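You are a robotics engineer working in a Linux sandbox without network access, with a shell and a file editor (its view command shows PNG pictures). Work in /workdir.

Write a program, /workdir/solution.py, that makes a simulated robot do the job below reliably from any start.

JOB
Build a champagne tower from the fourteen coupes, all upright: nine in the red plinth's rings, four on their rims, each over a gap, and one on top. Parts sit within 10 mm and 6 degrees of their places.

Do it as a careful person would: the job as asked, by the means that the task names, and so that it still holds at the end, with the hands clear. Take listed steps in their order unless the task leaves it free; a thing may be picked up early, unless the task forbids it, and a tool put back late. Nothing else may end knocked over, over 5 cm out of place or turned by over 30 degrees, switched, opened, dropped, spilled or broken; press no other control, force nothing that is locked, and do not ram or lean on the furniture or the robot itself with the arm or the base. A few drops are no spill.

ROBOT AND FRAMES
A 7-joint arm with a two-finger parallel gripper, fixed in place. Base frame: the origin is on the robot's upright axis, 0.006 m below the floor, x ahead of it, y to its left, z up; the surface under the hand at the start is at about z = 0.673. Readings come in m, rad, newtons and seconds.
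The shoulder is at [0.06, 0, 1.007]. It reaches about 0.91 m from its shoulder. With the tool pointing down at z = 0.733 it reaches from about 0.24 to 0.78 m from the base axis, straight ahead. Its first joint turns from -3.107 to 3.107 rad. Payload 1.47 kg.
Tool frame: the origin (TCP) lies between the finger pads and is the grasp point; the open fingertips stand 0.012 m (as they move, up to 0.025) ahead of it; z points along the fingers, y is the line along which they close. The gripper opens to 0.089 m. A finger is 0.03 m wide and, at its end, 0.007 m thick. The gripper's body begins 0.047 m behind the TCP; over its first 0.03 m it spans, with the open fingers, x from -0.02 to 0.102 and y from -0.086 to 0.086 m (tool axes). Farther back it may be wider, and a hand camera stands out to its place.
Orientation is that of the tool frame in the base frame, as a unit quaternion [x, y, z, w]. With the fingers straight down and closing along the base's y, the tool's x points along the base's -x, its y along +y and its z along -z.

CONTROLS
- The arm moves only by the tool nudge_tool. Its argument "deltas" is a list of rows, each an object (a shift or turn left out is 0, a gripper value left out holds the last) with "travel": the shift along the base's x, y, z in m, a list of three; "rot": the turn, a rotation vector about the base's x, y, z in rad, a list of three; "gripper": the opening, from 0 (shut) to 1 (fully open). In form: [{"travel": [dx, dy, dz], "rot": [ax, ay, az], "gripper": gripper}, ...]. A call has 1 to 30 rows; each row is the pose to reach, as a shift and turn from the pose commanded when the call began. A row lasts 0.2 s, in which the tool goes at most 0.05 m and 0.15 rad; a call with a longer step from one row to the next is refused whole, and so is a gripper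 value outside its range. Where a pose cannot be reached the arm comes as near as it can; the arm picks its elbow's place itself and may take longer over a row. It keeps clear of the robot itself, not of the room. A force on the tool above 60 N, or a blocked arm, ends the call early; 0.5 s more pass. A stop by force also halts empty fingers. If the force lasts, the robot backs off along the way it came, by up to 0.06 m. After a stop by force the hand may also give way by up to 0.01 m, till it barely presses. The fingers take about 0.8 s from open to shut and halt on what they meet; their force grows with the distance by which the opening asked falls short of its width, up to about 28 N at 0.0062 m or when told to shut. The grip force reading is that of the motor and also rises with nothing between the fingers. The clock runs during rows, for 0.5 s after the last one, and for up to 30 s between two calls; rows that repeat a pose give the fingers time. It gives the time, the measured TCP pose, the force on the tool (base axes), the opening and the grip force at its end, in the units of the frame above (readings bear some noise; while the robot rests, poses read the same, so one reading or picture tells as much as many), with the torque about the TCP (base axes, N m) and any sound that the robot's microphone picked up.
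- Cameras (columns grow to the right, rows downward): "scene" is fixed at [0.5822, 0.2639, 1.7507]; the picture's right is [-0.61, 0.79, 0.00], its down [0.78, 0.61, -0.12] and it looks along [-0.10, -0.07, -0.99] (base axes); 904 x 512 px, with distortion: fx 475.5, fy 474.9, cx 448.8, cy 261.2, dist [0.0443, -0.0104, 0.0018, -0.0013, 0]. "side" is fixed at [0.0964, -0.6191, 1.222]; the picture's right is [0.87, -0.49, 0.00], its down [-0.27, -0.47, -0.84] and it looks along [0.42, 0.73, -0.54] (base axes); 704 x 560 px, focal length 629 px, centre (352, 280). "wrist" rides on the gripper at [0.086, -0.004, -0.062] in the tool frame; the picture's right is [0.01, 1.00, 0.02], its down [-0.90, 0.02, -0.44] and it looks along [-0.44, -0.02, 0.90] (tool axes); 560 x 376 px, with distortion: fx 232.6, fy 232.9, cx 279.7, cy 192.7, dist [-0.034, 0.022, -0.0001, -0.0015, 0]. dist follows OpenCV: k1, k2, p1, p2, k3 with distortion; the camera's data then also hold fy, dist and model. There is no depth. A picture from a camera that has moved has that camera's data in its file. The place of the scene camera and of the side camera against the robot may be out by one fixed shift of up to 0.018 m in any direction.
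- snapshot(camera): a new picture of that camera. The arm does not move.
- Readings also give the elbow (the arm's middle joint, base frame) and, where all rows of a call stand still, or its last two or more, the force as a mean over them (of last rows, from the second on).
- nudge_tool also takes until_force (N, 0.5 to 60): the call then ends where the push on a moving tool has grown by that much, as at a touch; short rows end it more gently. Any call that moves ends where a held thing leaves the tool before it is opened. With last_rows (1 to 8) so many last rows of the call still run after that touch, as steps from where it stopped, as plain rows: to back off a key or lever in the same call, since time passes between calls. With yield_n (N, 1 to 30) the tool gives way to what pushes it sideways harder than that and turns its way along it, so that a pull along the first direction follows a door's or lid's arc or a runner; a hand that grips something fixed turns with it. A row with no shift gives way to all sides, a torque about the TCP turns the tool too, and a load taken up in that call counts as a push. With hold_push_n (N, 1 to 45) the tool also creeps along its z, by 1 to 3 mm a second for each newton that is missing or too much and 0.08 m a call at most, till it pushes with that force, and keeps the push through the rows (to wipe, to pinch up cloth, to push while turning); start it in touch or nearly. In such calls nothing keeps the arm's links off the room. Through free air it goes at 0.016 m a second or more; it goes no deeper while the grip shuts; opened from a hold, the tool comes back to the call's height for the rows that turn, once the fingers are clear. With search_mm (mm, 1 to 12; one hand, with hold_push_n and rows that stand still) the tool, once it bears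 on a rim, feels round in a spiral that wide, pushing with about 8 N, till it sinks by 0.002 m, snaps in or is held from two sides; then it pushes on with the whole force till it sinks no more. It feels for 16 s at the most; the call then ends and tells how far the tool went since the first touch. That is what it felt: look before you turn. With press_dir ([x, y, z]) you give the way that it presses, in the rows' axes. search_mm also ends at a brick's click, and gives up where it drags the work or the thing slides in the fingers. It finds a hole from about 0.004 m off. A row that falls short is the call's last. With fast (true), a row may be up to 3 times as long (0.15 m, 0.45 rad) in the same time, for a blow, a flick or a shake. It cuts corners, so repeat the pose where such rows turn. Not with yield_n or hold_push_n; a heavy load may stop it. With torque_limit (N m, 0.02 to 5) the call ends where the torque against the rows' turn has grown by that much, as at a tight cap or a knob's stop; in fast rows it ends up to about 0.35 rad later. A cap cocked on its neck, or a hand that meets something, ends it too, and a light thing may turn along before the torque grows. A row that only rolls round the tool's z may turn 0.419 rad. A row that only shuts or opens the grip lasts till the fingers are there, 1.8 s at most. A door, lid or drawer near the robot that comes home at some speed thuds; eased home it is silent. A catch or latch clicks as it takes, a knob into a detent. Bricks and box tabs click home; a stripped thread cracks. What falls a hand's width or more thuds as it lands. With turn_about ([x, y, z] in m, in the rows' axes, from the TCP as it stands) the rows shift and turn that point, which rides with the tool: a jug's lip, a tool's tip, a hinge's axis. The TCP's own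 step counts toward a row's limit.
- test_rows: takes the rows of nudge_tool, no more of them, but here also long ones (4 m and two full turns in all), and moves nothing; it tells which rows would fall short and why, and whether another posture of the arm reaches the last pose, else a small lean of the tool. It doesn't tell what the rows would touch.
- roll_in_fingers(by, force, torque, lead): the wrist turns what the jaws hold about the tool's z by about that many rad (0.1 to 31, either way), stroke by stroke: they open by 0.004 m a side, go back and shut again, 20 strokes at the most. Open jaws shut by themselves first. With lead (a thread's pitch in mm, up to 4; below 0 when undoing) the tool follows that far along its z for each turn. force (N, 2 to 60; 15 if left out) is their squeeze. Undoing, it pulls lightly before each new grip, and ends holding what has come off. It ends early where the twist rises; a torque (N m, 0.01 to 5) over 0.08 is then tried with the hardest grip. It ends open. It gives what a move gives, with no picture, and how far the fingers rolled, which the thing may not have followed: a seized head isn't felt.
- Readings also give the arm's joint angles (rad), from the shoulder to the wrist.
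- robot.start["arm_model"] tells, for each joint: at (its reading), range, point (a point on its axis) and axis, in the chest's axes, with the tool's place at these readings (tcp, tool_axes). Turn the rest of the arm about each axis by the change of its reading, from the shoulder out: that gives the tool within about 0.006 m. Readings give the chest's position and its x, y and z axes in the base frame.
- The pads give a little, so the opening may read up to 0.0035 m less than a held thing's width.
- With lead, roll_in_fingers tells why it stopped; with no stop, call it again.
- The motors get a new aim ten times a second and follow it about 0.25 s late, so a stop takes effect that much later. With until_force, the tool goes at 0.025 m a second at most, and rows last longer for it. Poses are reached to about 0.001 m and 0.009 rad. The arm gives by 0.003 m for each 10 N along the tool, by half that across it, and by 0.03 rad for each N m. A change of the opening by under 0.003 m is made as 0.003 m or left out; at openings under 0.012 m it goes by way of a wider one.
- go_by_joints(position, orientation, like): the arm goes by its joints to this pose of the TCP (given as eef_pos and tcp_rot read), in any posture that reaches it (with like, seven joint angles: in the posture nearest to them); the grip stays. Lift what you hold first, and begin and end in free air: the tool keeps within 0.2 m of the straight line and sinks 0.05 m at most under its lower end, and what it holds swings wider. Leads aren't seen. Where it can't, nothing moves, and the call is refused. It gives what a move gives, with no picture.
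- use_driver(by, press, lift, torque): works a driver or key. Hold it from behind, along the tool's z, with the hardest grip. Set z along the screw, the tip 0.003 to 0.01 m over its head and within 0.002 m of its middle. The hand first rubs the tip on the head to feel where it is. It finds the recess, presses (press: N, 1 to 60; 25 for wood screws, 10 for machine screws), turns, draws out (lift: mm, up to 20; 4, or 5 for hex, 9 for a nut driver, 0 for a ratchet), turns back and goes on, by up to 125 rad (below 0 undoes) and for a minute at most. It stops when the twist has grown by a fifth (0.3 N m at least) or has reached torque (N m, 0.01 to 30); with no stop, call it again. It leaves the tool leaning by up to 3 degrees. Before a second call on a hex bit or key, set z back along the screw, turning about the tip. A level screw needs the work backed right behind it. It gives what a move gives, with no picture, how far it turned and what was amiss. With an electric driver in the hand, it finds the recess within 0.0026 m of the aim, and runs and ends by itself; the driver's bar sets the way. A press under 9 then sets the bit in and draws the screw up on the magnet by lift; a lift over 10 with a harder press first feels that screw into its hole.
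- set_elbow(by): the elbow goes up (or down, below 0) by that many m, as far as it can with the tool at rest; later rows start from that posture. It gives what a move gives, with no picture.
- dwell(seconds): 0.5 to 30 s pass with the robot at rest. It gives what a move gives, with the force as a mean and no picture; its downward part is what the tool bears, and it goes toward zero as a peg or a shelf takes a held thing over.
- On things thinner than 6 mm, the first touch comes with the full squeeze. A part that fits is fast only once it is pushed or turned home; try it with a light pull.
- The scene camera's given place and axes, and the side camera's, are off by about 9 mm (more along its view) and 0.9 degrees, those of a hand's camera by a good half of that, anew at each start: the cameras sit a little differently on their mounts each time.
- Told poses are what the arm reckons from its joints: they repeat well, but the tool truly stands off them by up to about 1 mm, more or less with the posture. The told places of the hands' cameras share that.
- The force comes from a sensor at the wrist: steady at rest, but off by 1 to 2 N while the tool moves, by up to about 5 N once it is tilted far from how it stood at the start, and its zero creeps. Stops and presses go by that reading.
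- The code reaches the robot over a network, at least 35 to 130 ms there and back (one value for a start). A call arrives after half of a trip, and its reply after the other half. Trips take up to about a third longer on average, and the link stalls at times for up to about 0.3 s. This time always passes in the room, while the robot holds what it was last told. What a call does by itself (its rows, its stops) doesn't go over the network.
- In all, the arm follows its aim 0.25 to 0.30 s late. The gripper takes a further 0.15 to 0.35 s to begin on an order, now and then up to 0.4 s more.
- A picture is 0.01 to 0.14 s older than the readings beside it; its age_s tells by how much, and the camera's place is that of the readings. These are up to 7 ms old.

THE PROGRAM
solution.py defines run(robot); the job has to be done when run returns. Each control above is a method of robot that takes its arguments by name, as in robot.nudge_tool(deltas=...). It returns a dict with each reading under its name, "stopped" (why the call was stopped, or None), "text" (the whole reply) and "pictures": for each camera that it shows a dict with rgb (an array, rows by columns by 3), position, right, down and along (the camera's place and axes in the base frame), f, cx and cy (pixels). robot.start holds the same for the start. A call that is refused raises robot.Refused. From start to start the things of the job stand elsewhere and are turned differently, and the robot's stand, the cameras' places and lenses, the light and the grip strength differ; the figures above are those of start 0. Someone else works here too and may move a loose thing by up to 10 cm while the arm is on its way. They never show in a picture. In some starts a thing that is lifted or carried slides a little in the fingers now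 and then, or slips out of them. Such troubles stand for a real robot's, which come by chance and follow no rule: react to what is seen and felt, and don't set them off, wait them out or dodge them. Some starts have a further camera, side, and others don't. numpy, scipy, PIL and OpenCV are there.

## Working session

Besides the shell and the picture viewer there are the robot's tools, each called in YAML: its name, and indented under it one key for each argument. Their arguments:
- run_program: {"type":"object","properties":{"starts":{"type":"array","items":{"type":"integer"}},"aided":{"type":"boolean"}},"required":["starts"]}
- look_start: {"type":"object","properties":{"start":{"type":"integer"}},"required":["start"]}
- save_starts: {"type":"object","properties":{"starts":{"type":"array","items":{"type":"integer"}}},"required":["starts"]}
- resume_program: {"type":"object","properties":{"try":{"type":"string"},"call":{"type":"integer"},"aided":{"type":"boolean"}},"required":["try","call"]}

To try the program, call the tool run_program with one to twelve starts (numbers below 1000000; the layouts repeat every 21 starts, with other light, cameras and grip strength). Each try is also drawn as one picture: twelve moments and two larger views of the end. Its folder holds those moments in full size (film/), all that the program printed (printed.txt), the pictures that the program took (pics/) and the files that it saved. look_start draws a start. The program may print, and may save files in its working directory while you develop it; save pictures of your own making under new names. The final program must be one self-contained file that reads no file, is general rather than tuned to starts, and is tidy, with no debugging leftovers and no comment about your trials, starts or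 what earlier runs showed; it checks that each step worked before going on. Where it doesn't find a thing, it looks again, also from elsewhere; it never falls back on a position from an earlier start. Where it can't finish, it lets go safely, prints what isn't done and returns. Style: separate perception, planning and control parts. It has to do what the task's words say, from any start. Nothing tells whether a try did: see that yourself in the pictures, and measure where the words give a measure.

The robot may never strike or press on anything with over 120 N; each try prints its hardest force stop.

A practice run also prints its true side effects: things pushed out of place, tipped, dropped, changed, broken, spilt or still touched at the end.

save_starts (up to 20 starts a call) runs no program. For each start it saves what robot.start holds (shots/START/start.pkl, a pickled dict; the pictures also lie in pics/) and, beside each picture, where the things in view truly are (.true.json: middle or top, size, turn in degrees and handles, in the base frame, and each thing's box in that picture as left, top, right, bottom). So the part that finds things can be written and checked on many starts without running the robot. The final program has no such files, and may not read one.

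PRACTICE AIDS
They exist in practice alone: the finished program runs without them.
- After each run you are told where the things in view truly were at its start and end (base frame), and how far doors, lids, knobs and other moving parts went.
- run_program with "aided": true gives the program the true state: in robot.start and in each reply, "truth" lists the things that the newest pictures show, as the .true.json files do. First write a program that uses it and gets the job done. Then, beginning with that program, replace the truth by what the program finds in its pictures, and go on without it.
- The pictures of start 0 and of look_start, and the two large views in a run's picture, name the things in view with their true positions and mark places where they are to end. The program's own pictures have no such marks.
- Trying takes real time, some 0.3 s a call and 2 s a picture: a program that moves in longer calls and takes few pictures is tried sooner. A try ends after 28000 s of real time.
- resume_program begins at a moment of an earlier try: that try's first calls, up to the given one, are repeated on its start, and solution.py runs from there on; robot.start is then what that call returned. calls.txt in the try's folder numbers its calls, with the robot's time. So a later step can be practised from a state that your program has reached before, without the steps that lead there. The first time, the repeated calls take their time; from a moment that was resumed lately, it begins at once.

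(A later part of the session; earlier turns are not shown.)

View /tmp/ends.png

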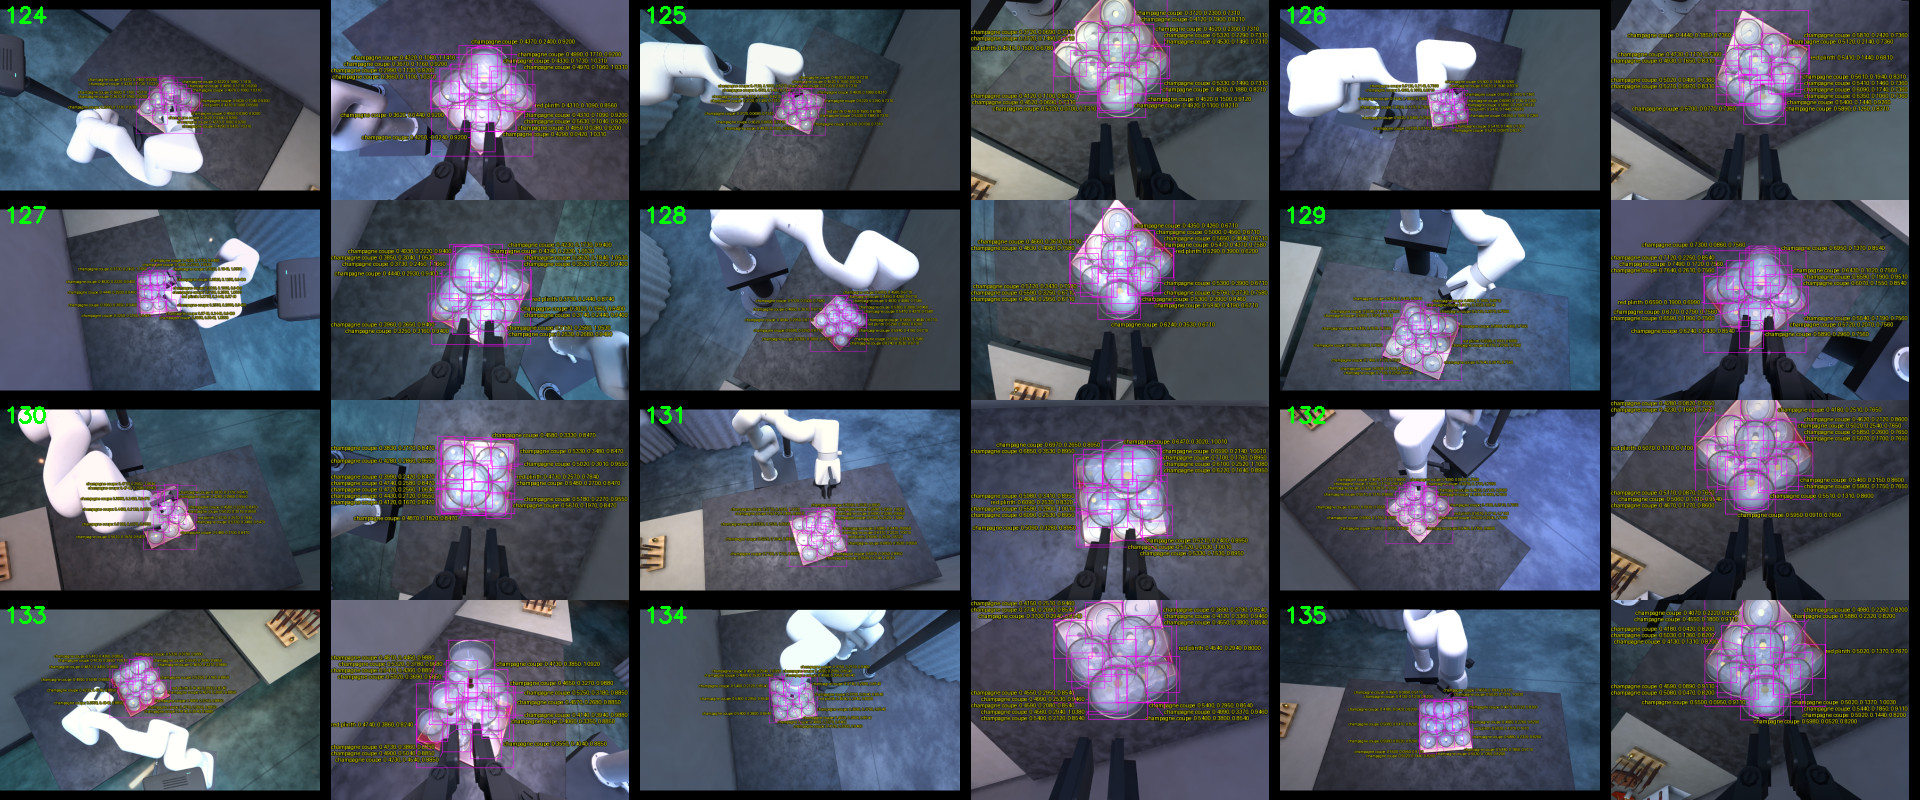

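run_program:
  starts: [136,137,138,139,140,141,142,143,144]

```text
start 136: the program ran to its end; ended at 873 s after 608 calls; force stops 0; side effects: none; picture: runs/037_start136/film.png
truly, at the start (base frame, m): red plinth middle [0.535, 0.001, 0.742], turned -170.0 degrees; champagne coupe middle [0.34, 0.093, 0.781], turned 27.0 degrees; champagne coupe middle [0.41, -0.204, 0.781], turned 168.0 degrees; champagne coupe middle [0.649, 0.339, 0.781], turned 148.0 degrees; champagne coupe middle [0.335, -0.119, 0.781], turned -103.0 degrees; champagne coupe middle [0.384, 0.476, 0.781], turned -55.0 degrees; champagne coupe middle [0.562, -0.193, 0.781], turned -94.0 degrees; champagne coupe middle [0.238, 0.33, 0.781], turned 78.0 degrees; champagne coupe middle [0.381, -0.364, 0.781], turned -45.0 degrees; champagne coupe middle [0.287, 0.204, 0.781], turned -113.0 degrees; champagne coupe middle [0.472, -0.336, 0.781], turned 58.0 degrees; champagne coupe middle [0.548, 0.248, 0.781], turned 110.0 degrees; champagne coupe middle [0.639, -0.317, 0.781], turned -52.0 degrees; champagne coupe middle [0.24, 0.429, 0.781], turned 2.0 degrees; champagne coupe middle [0.601, -0.427, 0.781], turned 31.0 degrees
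truly, at the end (base frame, m): red plinth middle [0.535, 0.001, 0.742], turned -170.0 degrees; champagne coupe middle [0.522, 0.07, 0.797], turned 16.0 degrees; champagne coupe middle [0.477, -0.082, 0.797], turned -173.0 degrees; champagne coupe middle [0.615, -0.058, 0.797], turned 21.0 degrees; champagne coupe middle [0.465, -0.011, 0.797], turned -80.0 degrees; champagne coupe middle [0.452, 0.056, 0.797], turned -100.0 degrees; champagne coupe middle [0.605, 0.013, 0.797], turned -60.0 degrees; champagne coupe middle [0.494, 0.029, 0.89], turned 23.0 degrees; champagne coupe middle [0.562, 0.041, 0.89], turned 8.0 degrees; champagne coupe middle [0.535, 0.0, 0.984], turned -153.0 degrees; champagne coupe middle [0.576, -0.028, 0.89], turned 95.0 degrees; champagne coupe middle [0.547, -0.069, 0.797], turned 73.0 degrees; champagne coupe middle [0.534, 0.0, 0.797], turned -72.0 degrees; champagne coupe middle [0.506, -0.04, 0.89], turned -72.0 degrees; champagne coupe middle [0.592, 0.082, 0.797], turned -12.0 degrees
The tower stands.

start 137: the program ran to its end; ended at 1026 s after 704 calls; force stops 0; side effects: none; picture: runs/037_start137/film.png
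truly, at the start (base frame, m): red plinth middle [0.514, 0.233, 0.768], turned -93.0 degrees; champagne coupe middle [0.32, 0.143, 0.811], turned 61.0 degrees; champagne coupe middle [0.372, -0.007, 0.811], turned -171.0 degrees; champagne coupe middle [0.291, 0.365, 0.811], turned -56.0 degrees; champagne coupe middle [0.501, 0.006, 0.811], turned -78.0 degrees; champagne coupe middle [0.733, 0.392, 0.811], turned 90.0 degrees; champagne coupe middle [0.669, 0.051, 0.811], turned -65.0 degrees; champagne coupe middle [0.313, 0.494, 0.811], turned 171.0 degrees; champagne coupe middle [0.38, -0.157, 0.811], turned -40.0 degrees; champagne coupe middle [0.336, 0.675, 0.811], turned 120.0 degrees; champagne coupe middle [0.548, -0.095, 0.811], turned 178.0 degrees; champagne coupe middle [0.508, 0.523, 0.811], turned -167.0 degrees; champagne coupe middle [0.659, -0.138, 0.811], turned -141.0 degrees; champagne coupe middle [0.522, 0.699, 0.811], turned 142.0 degrees; champagne coupe middle [0.509, -0.199, 0.811], turned -44.0 degrees
truly, at the end (base frame, m): red plinth middle [0.514, 0.233, 0.768], turned -93.0 degrees; champagne coupe middle [0.435, 0.318, 0.828], turned 73.0 degrees; champagne coupe middle [0.555, 0.19, 0.93], turned -148.0 degrees; champagne coupe middle [0.435, 0.236, 0.828], turned -82.0 degrees; champagne coupe middle [0.512, 0.152, 0.828], turned -60.0 degrees; champagne coupe middle [0.601, 0.308, 0.828], turned 86.0 degrees; champagne coupe middle [0.514, 0.233, 0.828], turned -34.0 degrees; champagne coupe middle [0.556, 0.271, 0.93], turned 138.0 degrees; champagne coupe middle [0.514, 0.233, 1.032], turned 14.0 degrees; champagne coupe middle [0.517, 0.314, 0.828], turned 88.0 degrees; champagne coupe middle [0.474, 0.275, 0.93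], turned -137.0 degrees; champagne coupe middle [0.593, 0.148, 0.828], turned -112.0 degrees; champagne coupe middle [0.432, 0.155, 0.828], turned -96.0 degrees; champagne coupe middle [0.595, 0.23, 0.828], turned 107.0 degrees; champagne coupe middle [0.471, 0.193, 0.93], turned 4.0 degrees
The tower stands.

start 138: the program ran to its end; ended at 970 s after 658 calls; force stops 0; side effects: none; picture: runs/037_start138/film.png
truly, at the start (base frame, m): red plinth middle [0.4, 0.165, 0.839], turned 50.0 degrees; champagne coupe middle [0.166, 0.237, 0.887], turned 25.0 degrees; champagne coupe middle [0.457, -0.073, 0.887], turned 152.0 degrees; champagne coupe middle [0.295, 0.345, 0.887], turned -74.0 degrees; champagne coupe middle [0.638, 0.3, 0.887], turned -156.0 degrees; champagne coupe middle [0.471, 0.359, 0.887], turned 164.0 degrees; champagne coupe middle [0.629, 0.096, 0.887], turned 50.0 degrees; champagne coupe middle [0.102, 0.323, 0.887], turned 133.0 degrees; champagne coupe middle [0.611, -0.17, 0.887], turned 96.0 degrees; champagne coupe middle [0.204, 0.615, 0.887], turned 80.0 degrees; champagne coupe middle [0.591, -0.019, 0.887], turned 137.0 degrees; champagne coupe middle [0.327, 0.457, 0.887], turned 37.0 degrees; champagne coupe middle [0.75, 0.196, 0.887], turned 45.0 degrees; champagne coupe middle [0.014, 0.474, 0.887], turned -155.0 degrees; champagne coupe middle [0.744, -0.034, 0.887], turned -21.0 degrees
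truly, at the end (base frame, m): red plinth middle [0.4, 0.165, 0.839], turned 50.0 degrees; champagne coupe middle [0.279, 0.154, 0.906], turned -15.0 degrees; champagne coupe middle [0.462, 0.17, 1.02], turned -174.0 degrees; champagne coupe middle [0.333, 0.221, 0.906], turned -90.0 degrees; champagne coupe middle [0.454, 0.231, 0.906], turned -162.0 degrees; champagne coupe middle [0.467, 0.11, 0.906], turned 136.0 degrees; champagne coupe middle [0.4, 0.164, 0.906], turned 75.0 degrees; champagne coupe middle [0.401, 0.166, 1.135], turned 78.0 degrees; champagne coupe middle [0.395, 0.226, 1.02], turned 126.0 degrees; champagne coupe middle [0.406, 0.104, 1.02], turned 108.0 degrees; champagne coupe middle [0.412, 0.043, 0.906], turned 145.0 degrees; champagne coupe middle [0.346, 0.1, 0.906], turned 7.0 degrees; champagne coupe middle [0.52, 0.176, 0.906], turned 48.0 degrees; champagne coupe middle [0.34, 0.16, 1.021], turned 141.0 degrees; champagne coupe middle [0.389, 0.286, 0.906], turned -12.0 degrees
The tower stands.

start 139: the program ran to its end; ended at 1092 s after 754 calls; force stops 0; side effects: none; picture: runs/037_start139/film.png
truly, at the start (base frame, m): red plinth middle [0.463, 0.15, 0.796], turned -90.0 degrees; champagne coupe middle [0.252, 0.4, 0.842], turned -166.0 degrees; champagne coupe middle [0.356, -0.055, 0.842], turned 170.0 degrees; champagne coupe middle [0.359, 0.344, 0.842], turned -148.0 degrees; champagne coupe middle [0.284, -0.179, 0.842], turned -29.0 degrees; champagne coupe middle [0.549, 0.337, 0.842], turned -160.0 degrees; champagne coupe middle [0.705, 0.18, 0.842], turned 128.0 degrees; champagne coupe middle [0.416, 0.717, 0.842], turned 169.0 degrees; champagne coupe middle [0.712,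 -0.156, 0.842], turned 175.0 degrees; champagne coupe middle [0.727, 0.419, 0.842], turned 151.0 degrees; champagne coupe middle [0.571, -0.306, 0.842], turned 82.0 degrees; champagne coupe middle [0.577, 0.6, 0.842], turned 46.0 degrees; champagne coupe middle [0.392, -0.198, 0.842], turned 133.0 degrees; champagne coupe middle [0.372, 0.48, 0.842], turned -6.0 degrees; champagne coupe middle [0.32, -0.307, 0.842], turned 143.0 degrees
truly, at the end (base frame, m): red plinth middle [0.463, 0.15, 0.796], turned -90.0 degrees; champagne coupe middle [0.505, 0.109, 0.97], turned 142.0 degrees; champagne coupe middle [0.383, 0.068, 0.86], turned -170.0 degrees; champagne coupe middle [0.38, 0.233, 0.86], turned -162.0 degrees; champagne coupe middle [0.422, 0.193, 0.97], turned 41.0 degrees; champagne coupe middle [0.462, 0.151, 0.86], turned -158.0 degrees; champagne coupe middle [0.463, 0.233, 0.86], turned 53.0 degrees; champagne coupe middle [0.546, 0.068, 0.86], turned 111.0 degrees; champagne coupe middle [0.465, 0.069, 0.86], turned -71.0 degrees; champagne coupe middle [0.543, 0.232, 0.86], turned 148.0 degrees; champagne coupe middle [0.503, 0.191, 0.97], turned 50.0 degrees; champagne coupe middle [0.543, 0.15, 0.86], turned 13.0 degrees; champagne coupe middle [0.463, 0.152, 1.08], turned -176.0 degrees; champagne coupe middle [0.381, 0.149, 0.86], turned -40.0 degrees; champagne coupe middle [0.423, 0.109, 0.97], turned -150.0 degrees
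Looking again: a coupe is not where it was.
The tower stands.

start 140: the program ran to its end; ended at 1082 s after 759 calls; force stops 0; side effects: none; picture: runs/037_start140/film.png
truly, at the start (base frame, m): red plinth middle [0.522, 0.263, 0.722], turned -77.0 degrees; champagne coupe middle [0.344, 0.421, 0.763], turned -57.0 degrees; champagne coupe middle [0.374, 0.044, 0.763], turned 10.0 degrees; champagne coupe middle [0.455, 0.437, 0.763], turned -87.0 degrees; champagne coupe middle [0.605, -0.24, 0.763], turned 70.0 degrees; champagne coupe middle [0.711, 0.361, 0.763], turned -141.0 degrees; champagne coupe middle [0.558, -0.099, 0.763], turned -103.0 degrees; champagne coupe middle [0.312, 0.556, 0.763], turned 89.0 degrees; champagne coupe middle [0.392, -0.058, 0.763], turned 145.0 degrees; champagne coupe middle [0.459, 0.568, 0.763], turned -93.0 degrees; champagne coupe middle [0.579, 0.016, 0.763], turned -139.0 degrees; champagne coupe middle [0.658, 0.598, 0.763], turned -67.0 degrees; champagne coupe middle [0.689, -0.054, 0.763], turned 37.0 degrees; champagne coupe middle [0.428, 0.689, 0.763], turned -89.0 degrees; champagne coupe middle [0.432, -0.2, 0.763], turned -20.0 degrees
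truly, at the end (base frame, m): red plinth middle [0.522, 0.263, 0.722], turned -77.0 degrees; champagne coupe middle [0.538, 0.19, 0.779], turned -89.0 degrees; champagne coupe middle [0.449, 0.246, 0.779], turned 63.0 degrees; champagne coupe middle [0.522, 0.263, 0.779], turned -133.0 degrees; champagne coupe middle [0.566, 0.235, 0.877], turned 118.0 degrees; champagne coupe middle [0.594, 0.279, 0.779], turned -147.0 degrees; champagne coupe middle [0.477, 0.29, 0.877], turned -60.0 degrees; champagne coupe middle [0.55, 0.307, 0.877], turned 56.0 degrees; champagne coupe middle [0.522, 0.264, 0.974], turned -176.0 degrees; champagne coupe middle [0.505, 0.337, 0.779], turned 161.0 degrees; champagne coupe middle [0.432, 0.319, 0.779], turned -98.0 degrees; champagne coupe middle [0.579, 0.351, 0.779], turned -80.0 degrees; champagne coupe middle [0.465, 0.174, 0.779], turned 95.0 degrees; champagne coupe middle [0.61, 0.207, 0.779], turned -134.0 degrees; champagne coupe middle [0.495, 0.219, 0.877], turned 33.0 degrees
Looking again: a coupe is not where it was.
The tower stands.

start 141: the program ran to its end; ended at 929 s after 659 calls; force stops 0; side effects: none; picture: runs/037_start141/film.png
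truly, at the start (base frame, m): red plinth middle [0.571, 0.158, 0.647], turned -82.0 degrees; champagne coupe middle [0.388, 0.328, 0.685], turned 99.0 degrees; champagne coupe middle [0.423, -0.034, 0.685], turned 16.0 degrees; champagne coupe middle [0.493, 0.329, 0.685], turned 6.0 degrees; champagne coupe middle [0.565, -0.048, 0.685], turned -85.0 degrees; champagne coupe middle [0.657, 0.366, 0.685], turned -175.0 degrees; champagne coupe middle [0.743, -0.014, 0.685], turned 107.0 degrees; champagne coupe middle [0.401, 0.534, 0.685], turned 64.0 degrees; champagne coupe middle [0.448, -0.156, 0.685], turned 128.0 degrees; champagne coupe middle [0.46, 0.414, 0.685], turned -3.0 degrees; champagne coupe middle [0.554, -0.167, 0.685], turned -75.0 degrees; champagne coupe middle [0.657, 0.515, 0.685], turned -11.0 degrees; champagne coupe middle [0.672, -0.214, 0.685], turned -83.0 degrees; champagne coupe middle [0.531, 0.621, 0.685], turned -8.0 degrees; champagne coupe middle [0.538, -0.298, 0.685], turned -164.0 degrees
truly, at the end (base frame, m): red plinth middle [0.571, 0.158, 0.647], turned -82.0 degrees; champagne coupe middle [0.491, 0.146, 0.7], turned 42.0 degrees; champagne coupe middle [0.503, 0.066, 0.7], turned 29.0 degrees; champagne coupe middle [0.571, 0.158, 0.7], turned -66.0 degrees; champagne coupe middle [0.583, 0.078, 0.7], turned -72.0 degrees; champagne coupe middle [0.662, 0.09, 0.7], turned 153.0 degrees; champagne coupe middle [0.56, 0.238, 0.7], turned -168.0 degrees; champagne coupe middle [0.616, 0.124, 0.791], turned 48.0 degrees; champagne coupe middle [0.571, 0.158, 0.882], turned 169.0 degrees; champagne coupe middle [0.479, 0.226, 0.7], turned -20.0 degrees; champagne coupe middle [0.537, 0.112, 0.791], turned -45.0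 degrees; champagne coupe middle [0.639, 0.249, 0.7], turned -50.0 degrees; champagne coupe middle [0.605, 0.204, 0.791], turned -82.0 degrees; champagne coupe middle [0.65, 0.169, 0.7], turned -35.0 degrees; champagne coupe middle [0.525, 0.192, 0.791], turned -109.0 degrees
The tower stands.

start 142: the program ran to its end; ended at 958 s after 674 calls; force stops 0; side effects: none; picture: runs/037_start142/film.png
truly, at the start (base frame, m): red plinth middle [0.491, 0.184, 0.799], turned -48.0 degrees; champagne coupe middle [0.361, 0.324, 0.836], turned -58.0 degrees; champagne coupe middle [0.537, -0.045, 0.836], turned 139.0 degrees; champagne coupe middle [0.363, 0.064, 0.836], turned 132.0 degrees; champagne coupe middle [0.638, 0.048, 0.836], turned 128.0 degrees; champagne coupe middle [0.552, 0.383, 0.836], turned -175.0 degrees; champagne coupe middle [0.764, 0.279, 0.836], turned 73.0 degrees; champagne coupe middle [0.202, 0.365, 0.836], turned 76.0 degrees; champagne coupe middle [0.787, -0.097, 0.836], turned -147.0 degrees; champagne coupe middle [0.292, 0.535, 0.836], turned -67.0 degrees; champagne coupe middle [0.631, -0.151, 0.836], turned -10.0 degrees; champagne coupe middle [0.567, 0.488, 0.836], turned -106.0 degrees; champagne coupe middle [0.713, -0.04, 0.836], turned 10.0 degrees; champagne coupe middle [0.161, 0.521, 0.836], turned -150.0 degrees; champagne coupe middle [0.714, -0.283, 0.836], turned -61.0 degrees
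truly, at the end (base frame, m): red plinth middle [0.491, 0.184, 0.799], turned -48.0 degrees; champagne coupe middle [0.386, 0.191, 0.851], turned -74.0 degrees; champagne coupe middle [0.544, 0.181, 0.942], turned 166.0 degrees; champagne coupe middle [0.435, 0.136, 0.851], turned 141.0 degrees; champagne coupe middle [0.441, 0.241, 0.851], turned 176.0 degrees; champagne coupe middle [0.54, 0.129, 0.851], turned 142.0 degrees; champagne coupe middle [0.595, 0.177, 0.851], turned 70.0 degrees; champagne coupe middle [0.491, 0.185, 1.032], turned 28.0 degrees; champagne coupe middle [0.546, 0.234, 0.851], turned -113.0 degrees; champagne coupe middle [0.488, 0.132, 0.942], turned -117.0 degrees; champagne coupe middle [0.495, 0.238, 0.942], turned 33.0 degrees; champagne coupe middle [0.496, 0.289, 0.851], turned 154.0 degrees; champagne coupe middle [0.484, 0.078, 0.851], turned 85.0 degrees; champagne coupe middle [0.439, 0.188, 0.942], turned 156.0 degrees; champagne coupe middle [0.491, 0.184, 0.851], turned -105.0 degrees
The tower stands.

start 143: the program ran to its end; ended at 968 s after 671 calls; force stops 0; side effects: none; picture: runs/037_start143/film.png
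truly, at the start (base frame, m): red plinth middle [0.348, 0.322, 0.771], turned 46.0 degrees; champagne coupe middle [0.354, 0.634, 0.808], turned 50.0 degrees; champagne coupe middle [0.49, 0.117, 0.808], turned 154.0 degrees; champagne coupe middle [0.223, 0.457, 0.808], turned -40.0 degrees; champagne coupe middle [0.538, 0.504, 0.808], turned 101.0 degrees; champagne coupe middle [0.445, 0.555, 0.808], turned 151.0 degrees; champagne coupe middle [0.688, 0.17, 0.808], turned 126.0 degrees; champagne coupe middle [0.027, 0.484, 0.808], turned 166.0 degrees; champagne coupe middle [0.574, -0.031, 0.808], turned -33.0 degrees; champagne coupe middle [0.224, 0.722, 0.808], turned -126.0 degrees; champagne coupe middle [0.633, 0.063, 0.808], turned -29.0 degrees; champagne coupe middle [0.265, 0.573, 0.808], turned 4.0 degrees; champagne coupe middle [0.576, 0.224, 0.808], turned -58.0 degrees; champagne coupe middle [0.164, 0.632, 0.808], turned -25.0 degrees; champagne coupe middle [0.791, 0.014, 0.808], turned 2.0 degrees
truly, at the end (base frame, m): red plinth middle [0.348, 0.322, 0.771], turned 46.0 degrees; champagne coupe middle [0.292, 0.377, 0.823], turned -45.0 degrees; champagne coupe middle [0.403, 0.322, 0.912], turned -179.0 degrees; champagne coupe middle [0.238, 0.321, 0.823], turned -49.0 degrees; champagne coupe middle [0.346, 0.433, 0.823], turned 21.0 degrees; champagne coupe middle [0.402, 0.378, 0.823], turned 123.0 degrees; champagne coupe middle [0.348, 0.378, 0.912], turned 125.0 degrees; champagne coupe middle [0.348, 0.322, 1.0], turned 121.0 degrees; champagne coupe middle [0.349, 0.267, 0.912], turned 14.0 degrees; champagne coupe middle [0.457, 0.323, 0.823], turned -164.0 degrees; champagne coupe middle [0.292, 0.322, 0.912], turned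 19.0 degrees; champagne coupe middle [0.347, 0.322, 0.823], turned 41.0 degrees; champagne coupe middle [0.349, 0.212, 0.823], turned -45.0 degrees; champagne coupe middle [0.293, 0.266, 0.823], turned -26.0 degrees; champagne coupe middle [0.403, 0.268, 0.823], turned -49.0 degrees
The tower stands.

start 144: the program ran to its end; ended at 959 s after 665 calls; force stops 0; side effects: none; picture: runs/037_start144/film.png
truly, at the start (base frame, m): red plinth middle [0.463, 0.01, 0.753], turned -84.0 degrees; champagne coupe middle [0.31, 0.322, 0.794], turned 178.0 degrees; champagne coupe middle [0.32, -0.211, 0.794], turned -76.0 degrees; champagne coupe middle [0.465, 0.244, 0.794], turned -81.0 degrees; champagne coupe middle [0.344, -0.516, 0.794], turned 130.0 degrees; champagne coupe middle [0.65, 0.4, 0.794], turned -50.0 degrees; champagne coupe middle [0.722, 0.003, 0.794], turned -19.0 degrees; champagne coupe middle [0.236, 0.057, 0.794], turned -90.0 degrees; champagne coupe middle [0.472, -0.217, 0.794], turned -83.0 degrees; champagne coupe middle [0.711, 0.189, 0.794], turned -92.0 degrees; champagne coupe middle [0.616, -0.262, 0.794], turned -97.0 degrees; champagne coupe middle [0.488, 0.375, 0.794], turned 172.0 degrees; champagne coupe middle [0.63, -0.363, 0.794], turned -73.0 degrees; champagne coupe middle [0.334, 0.549, 0.794], turned -180.0 degrees; champagne coupe middle [0.478, -0.492, 0.794], turned 174.0 degrees
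truly, at the end (base frame, m): red plinth middle [0.463, 0.01, 0.753], turned -84.0 degrees; champagne coupe middle [0.464, 0.012, 1.008], turned 128.0 degrees; champagne coupe middle [0.514, -0.031, 0.909], turned -42.0 degrees; champagne coupe middle [0.365, 0.093, 0.81], turned -96.0 degrees; champagne coupe middle [0.415, 0.051, 0.909], turned -161.0 degrees; champagne coupe middle [0.557, 0.019, 0.81], turned 129.0 degrees; champagne coupe middle [0.564, -0.071, 0.81], turned -77.0 degrees; champagne coupe middle [0.472, -0.081, 0.81], turned 178.0 degrees; champagne coupe middle [0.383, -0.09, 0.81], turned -75.0 degrees; champagne coupe middle [0.546, 0.11, 0.81], turned -26.0 degrees; champagne coupe middle [0.464, 0.011, 0.81], turned -112.0 degrees; champagne coupe middle [0.369, 0.0, 0.81], turned 79.0 degrees; champagne coupe middle [0.455, 0.102, 0.81], turned 45.0 degrees; champagne coupe middle [0.423, -0.039, 0.909], turned 100.0 degrees; champagne coupe middle [0.506, 0.062, 0.909], turned -168.0 degrees
Looking again: the views of the plinth do not agree.
The tower stands.
```

save_starts:
  starts: [136,137,138,139,140,141,142,143,144]

```text
shots/136: start.pkl, pics/000_scene.true.json, pics/000_wrist.true.json, pics/000_side.true.json
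shots/137: start.pkl, pics/000_scene.true.json, pics/000_wrist.true.json, pics/000_side.true.json
shots/138: start.pkl, pics/000_scene.true.json, pics/000_wrist.true.json, pics/000_side.true.json
shots/139: start.pkl, pics/000_scene.true.json, pics/000_wrist.true.json, pics/000_side.true.json
shots/140: start.pkl, pics/000_scene.true.json, pics/000_wrist.true.json, pics/000_side.true.json
shots/141: start.pkl, pics/000_scene.true.json, pics/000_wrist.true.json, pics/000_side.true.json
shots/142: start.pkl, pics/000_scene.true.json, pics/000_wrist.true.json, pics/000_side.true.json
shots/143: start.pkl, pics/000_scene.true.json, pics/000_wrist.true.json, pics/000_side.true.json
shots/144: start.pkl, pics/000_scene.true.json, pics/000_wrist.true.json, pics/000_side.true.json
```

```bash
cd /workdir && python3 exp/verify.py <<'E'
136|535 1 742 -170|522 70 797,477 -82 797,615 -58 797,465 -11 797,452 56 797,605 13 797,494 29 890,562 41 890,535 0 984,576 -28 890,547 -69 797,534 0 797,506 -40 890,592 82 797
137|514 233 768 -93|435 318 828,555 190 930,435 236 828,512 152 828,601 308 828,514 233 828,556 271 930,514 233 1032,517 314 828,474 275 930,593 148 828,432 155 828,595 230 828,471 193 930
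138|400 165 839 50|279 154 906,462 170 1020,333 221 906,454 231 906,467 110 906,400 164 906,401 166 1135,395 226 1020,406 104 1020,412 43 906,346 100 906,520 176 906,340 160 1021,389 286 906
139|463 150 796 -90|505 109 970,383 68 860,380 233 860,422 193 970,462 151 860,463 233 860,546 68 860,465 69 860,543 232 860,503 191 970,543 150 860,463 152 1080,381 149 860,423 109 970
140|522 263 722 -77|538 190 779,449 246 779,522 263 779,566 235 877,594 279 779,477 290 877,550 307 877,522 264 974,505 337 779,432 319 779,579 351 779,465 174 779,610 207 779,495 219 877
141|571 158 647 -82|491 146 700,503 66 700,571 158 700,583 78 700,662 90 700,560 238 700,616 124 791,571 158 882,479 226 700,537 112 791,639 249 700,605 204 791,650 169 700,525 192 791
142|491 184 799 -48|386 191 851,544 181 942,435 136 851,441 241 851,540 129 851,595 177 851,491 185 1032,546 234 851,488 132 942,495 238 942,496 289 851,484 78 851,439 188 942,491 184 851
143|348 322 771 46|292 377 823,403 322 912,238 321 823,346 433 823,402 378 823,348 378 912,348 322 1000,349 267 912,457 323 823,292 322 912,347 322 823,349 212 823,293 266 823,403 268 823
144|463 10 753 -84|464 12 1008,514 -31 909,365 93 810,415 51 909,557 19 810,564 -71 810,472 -81 810,383 -90 810,546 110 810,464 11 810,369 0 810,455 102 810,423 -39 909,506 62 909
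E
python3 - <<'E'
import cv2, numpy as np
ims = []
for s in range(136, 145):
    im = cv2.imread(f'/workdir/runs/037_start{s}/film.png')[600:1000]
    im = cv2.resize(im, (640, 200), interpolation=cv2.INTER_AREA); cv2.putText(im, str(s), (4, 22), 0, 0.7, (0, 255, 0), 2); ims.append(im)
cv2.imwrite('/tmp/ends.png', np.vstack([np.hstack(ims[i:i + 3]) for i in range(0, 9, 3)]))
E
cmp solution.py runs/037_start144/solution.py && echo same
```

```text
136 worst 2.7 mm height error max 1.0 [1 1 3 1 1 1 3 1 3 2 1 1 1 1]
137 worst 3.8 mm height error max 0.5 [4 2 3 1 0 2 3 3 4 2 1 3 4 0]
138 worst 3.7 mm height error max 1.0 [4 0 2 3 1 3 1 1 2 2 1 3 2 2]
139 worst 4.3 mm height error max 0.0 [4 3 2 2 1 0 2 2 4 3 1 1 2 2]
140 worst 2.9 mm height error max 1.5 [3 3 2 2 0 1 3 2 1 2 2 2 2 2]
141 worst 2.4 mm height error max 0.0 [2 1 1 2 0 0 2 2 1 1 1 1 0 0]
142 worst 3.3 mm height error max 0.5 [3 3 2 2 0 1 3 1 2 1 3 1 2 1]
143 worst 3.0 mm height error max 1.0 [2 2 2 1 1 2 1 1 3 1 2 1 2 1]
144 worst 4.9 mm height error max 0.5 [3 3 4 5 2 5 2 2 3 2 4 1 2 2]
same
```

View /tmp/ends.png

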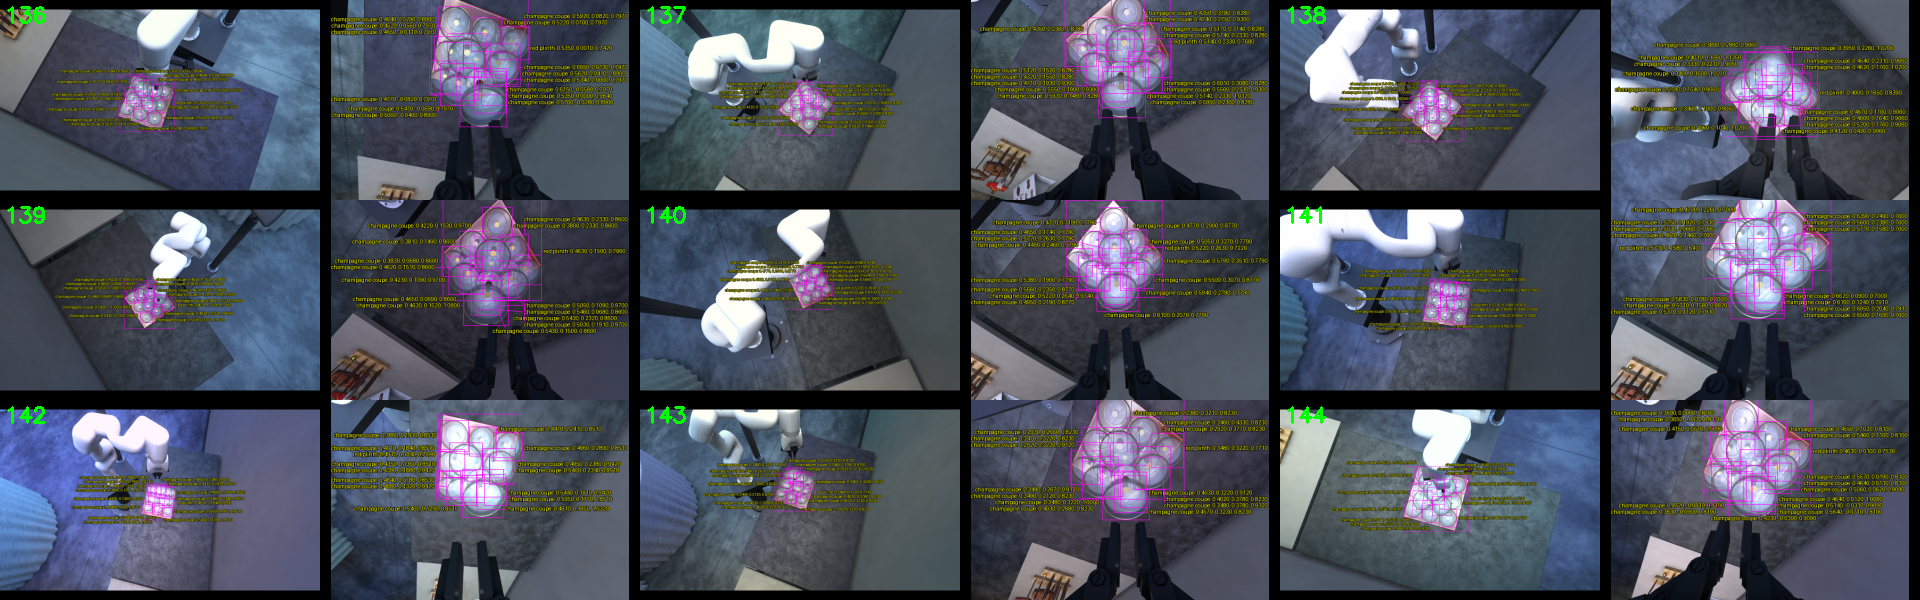

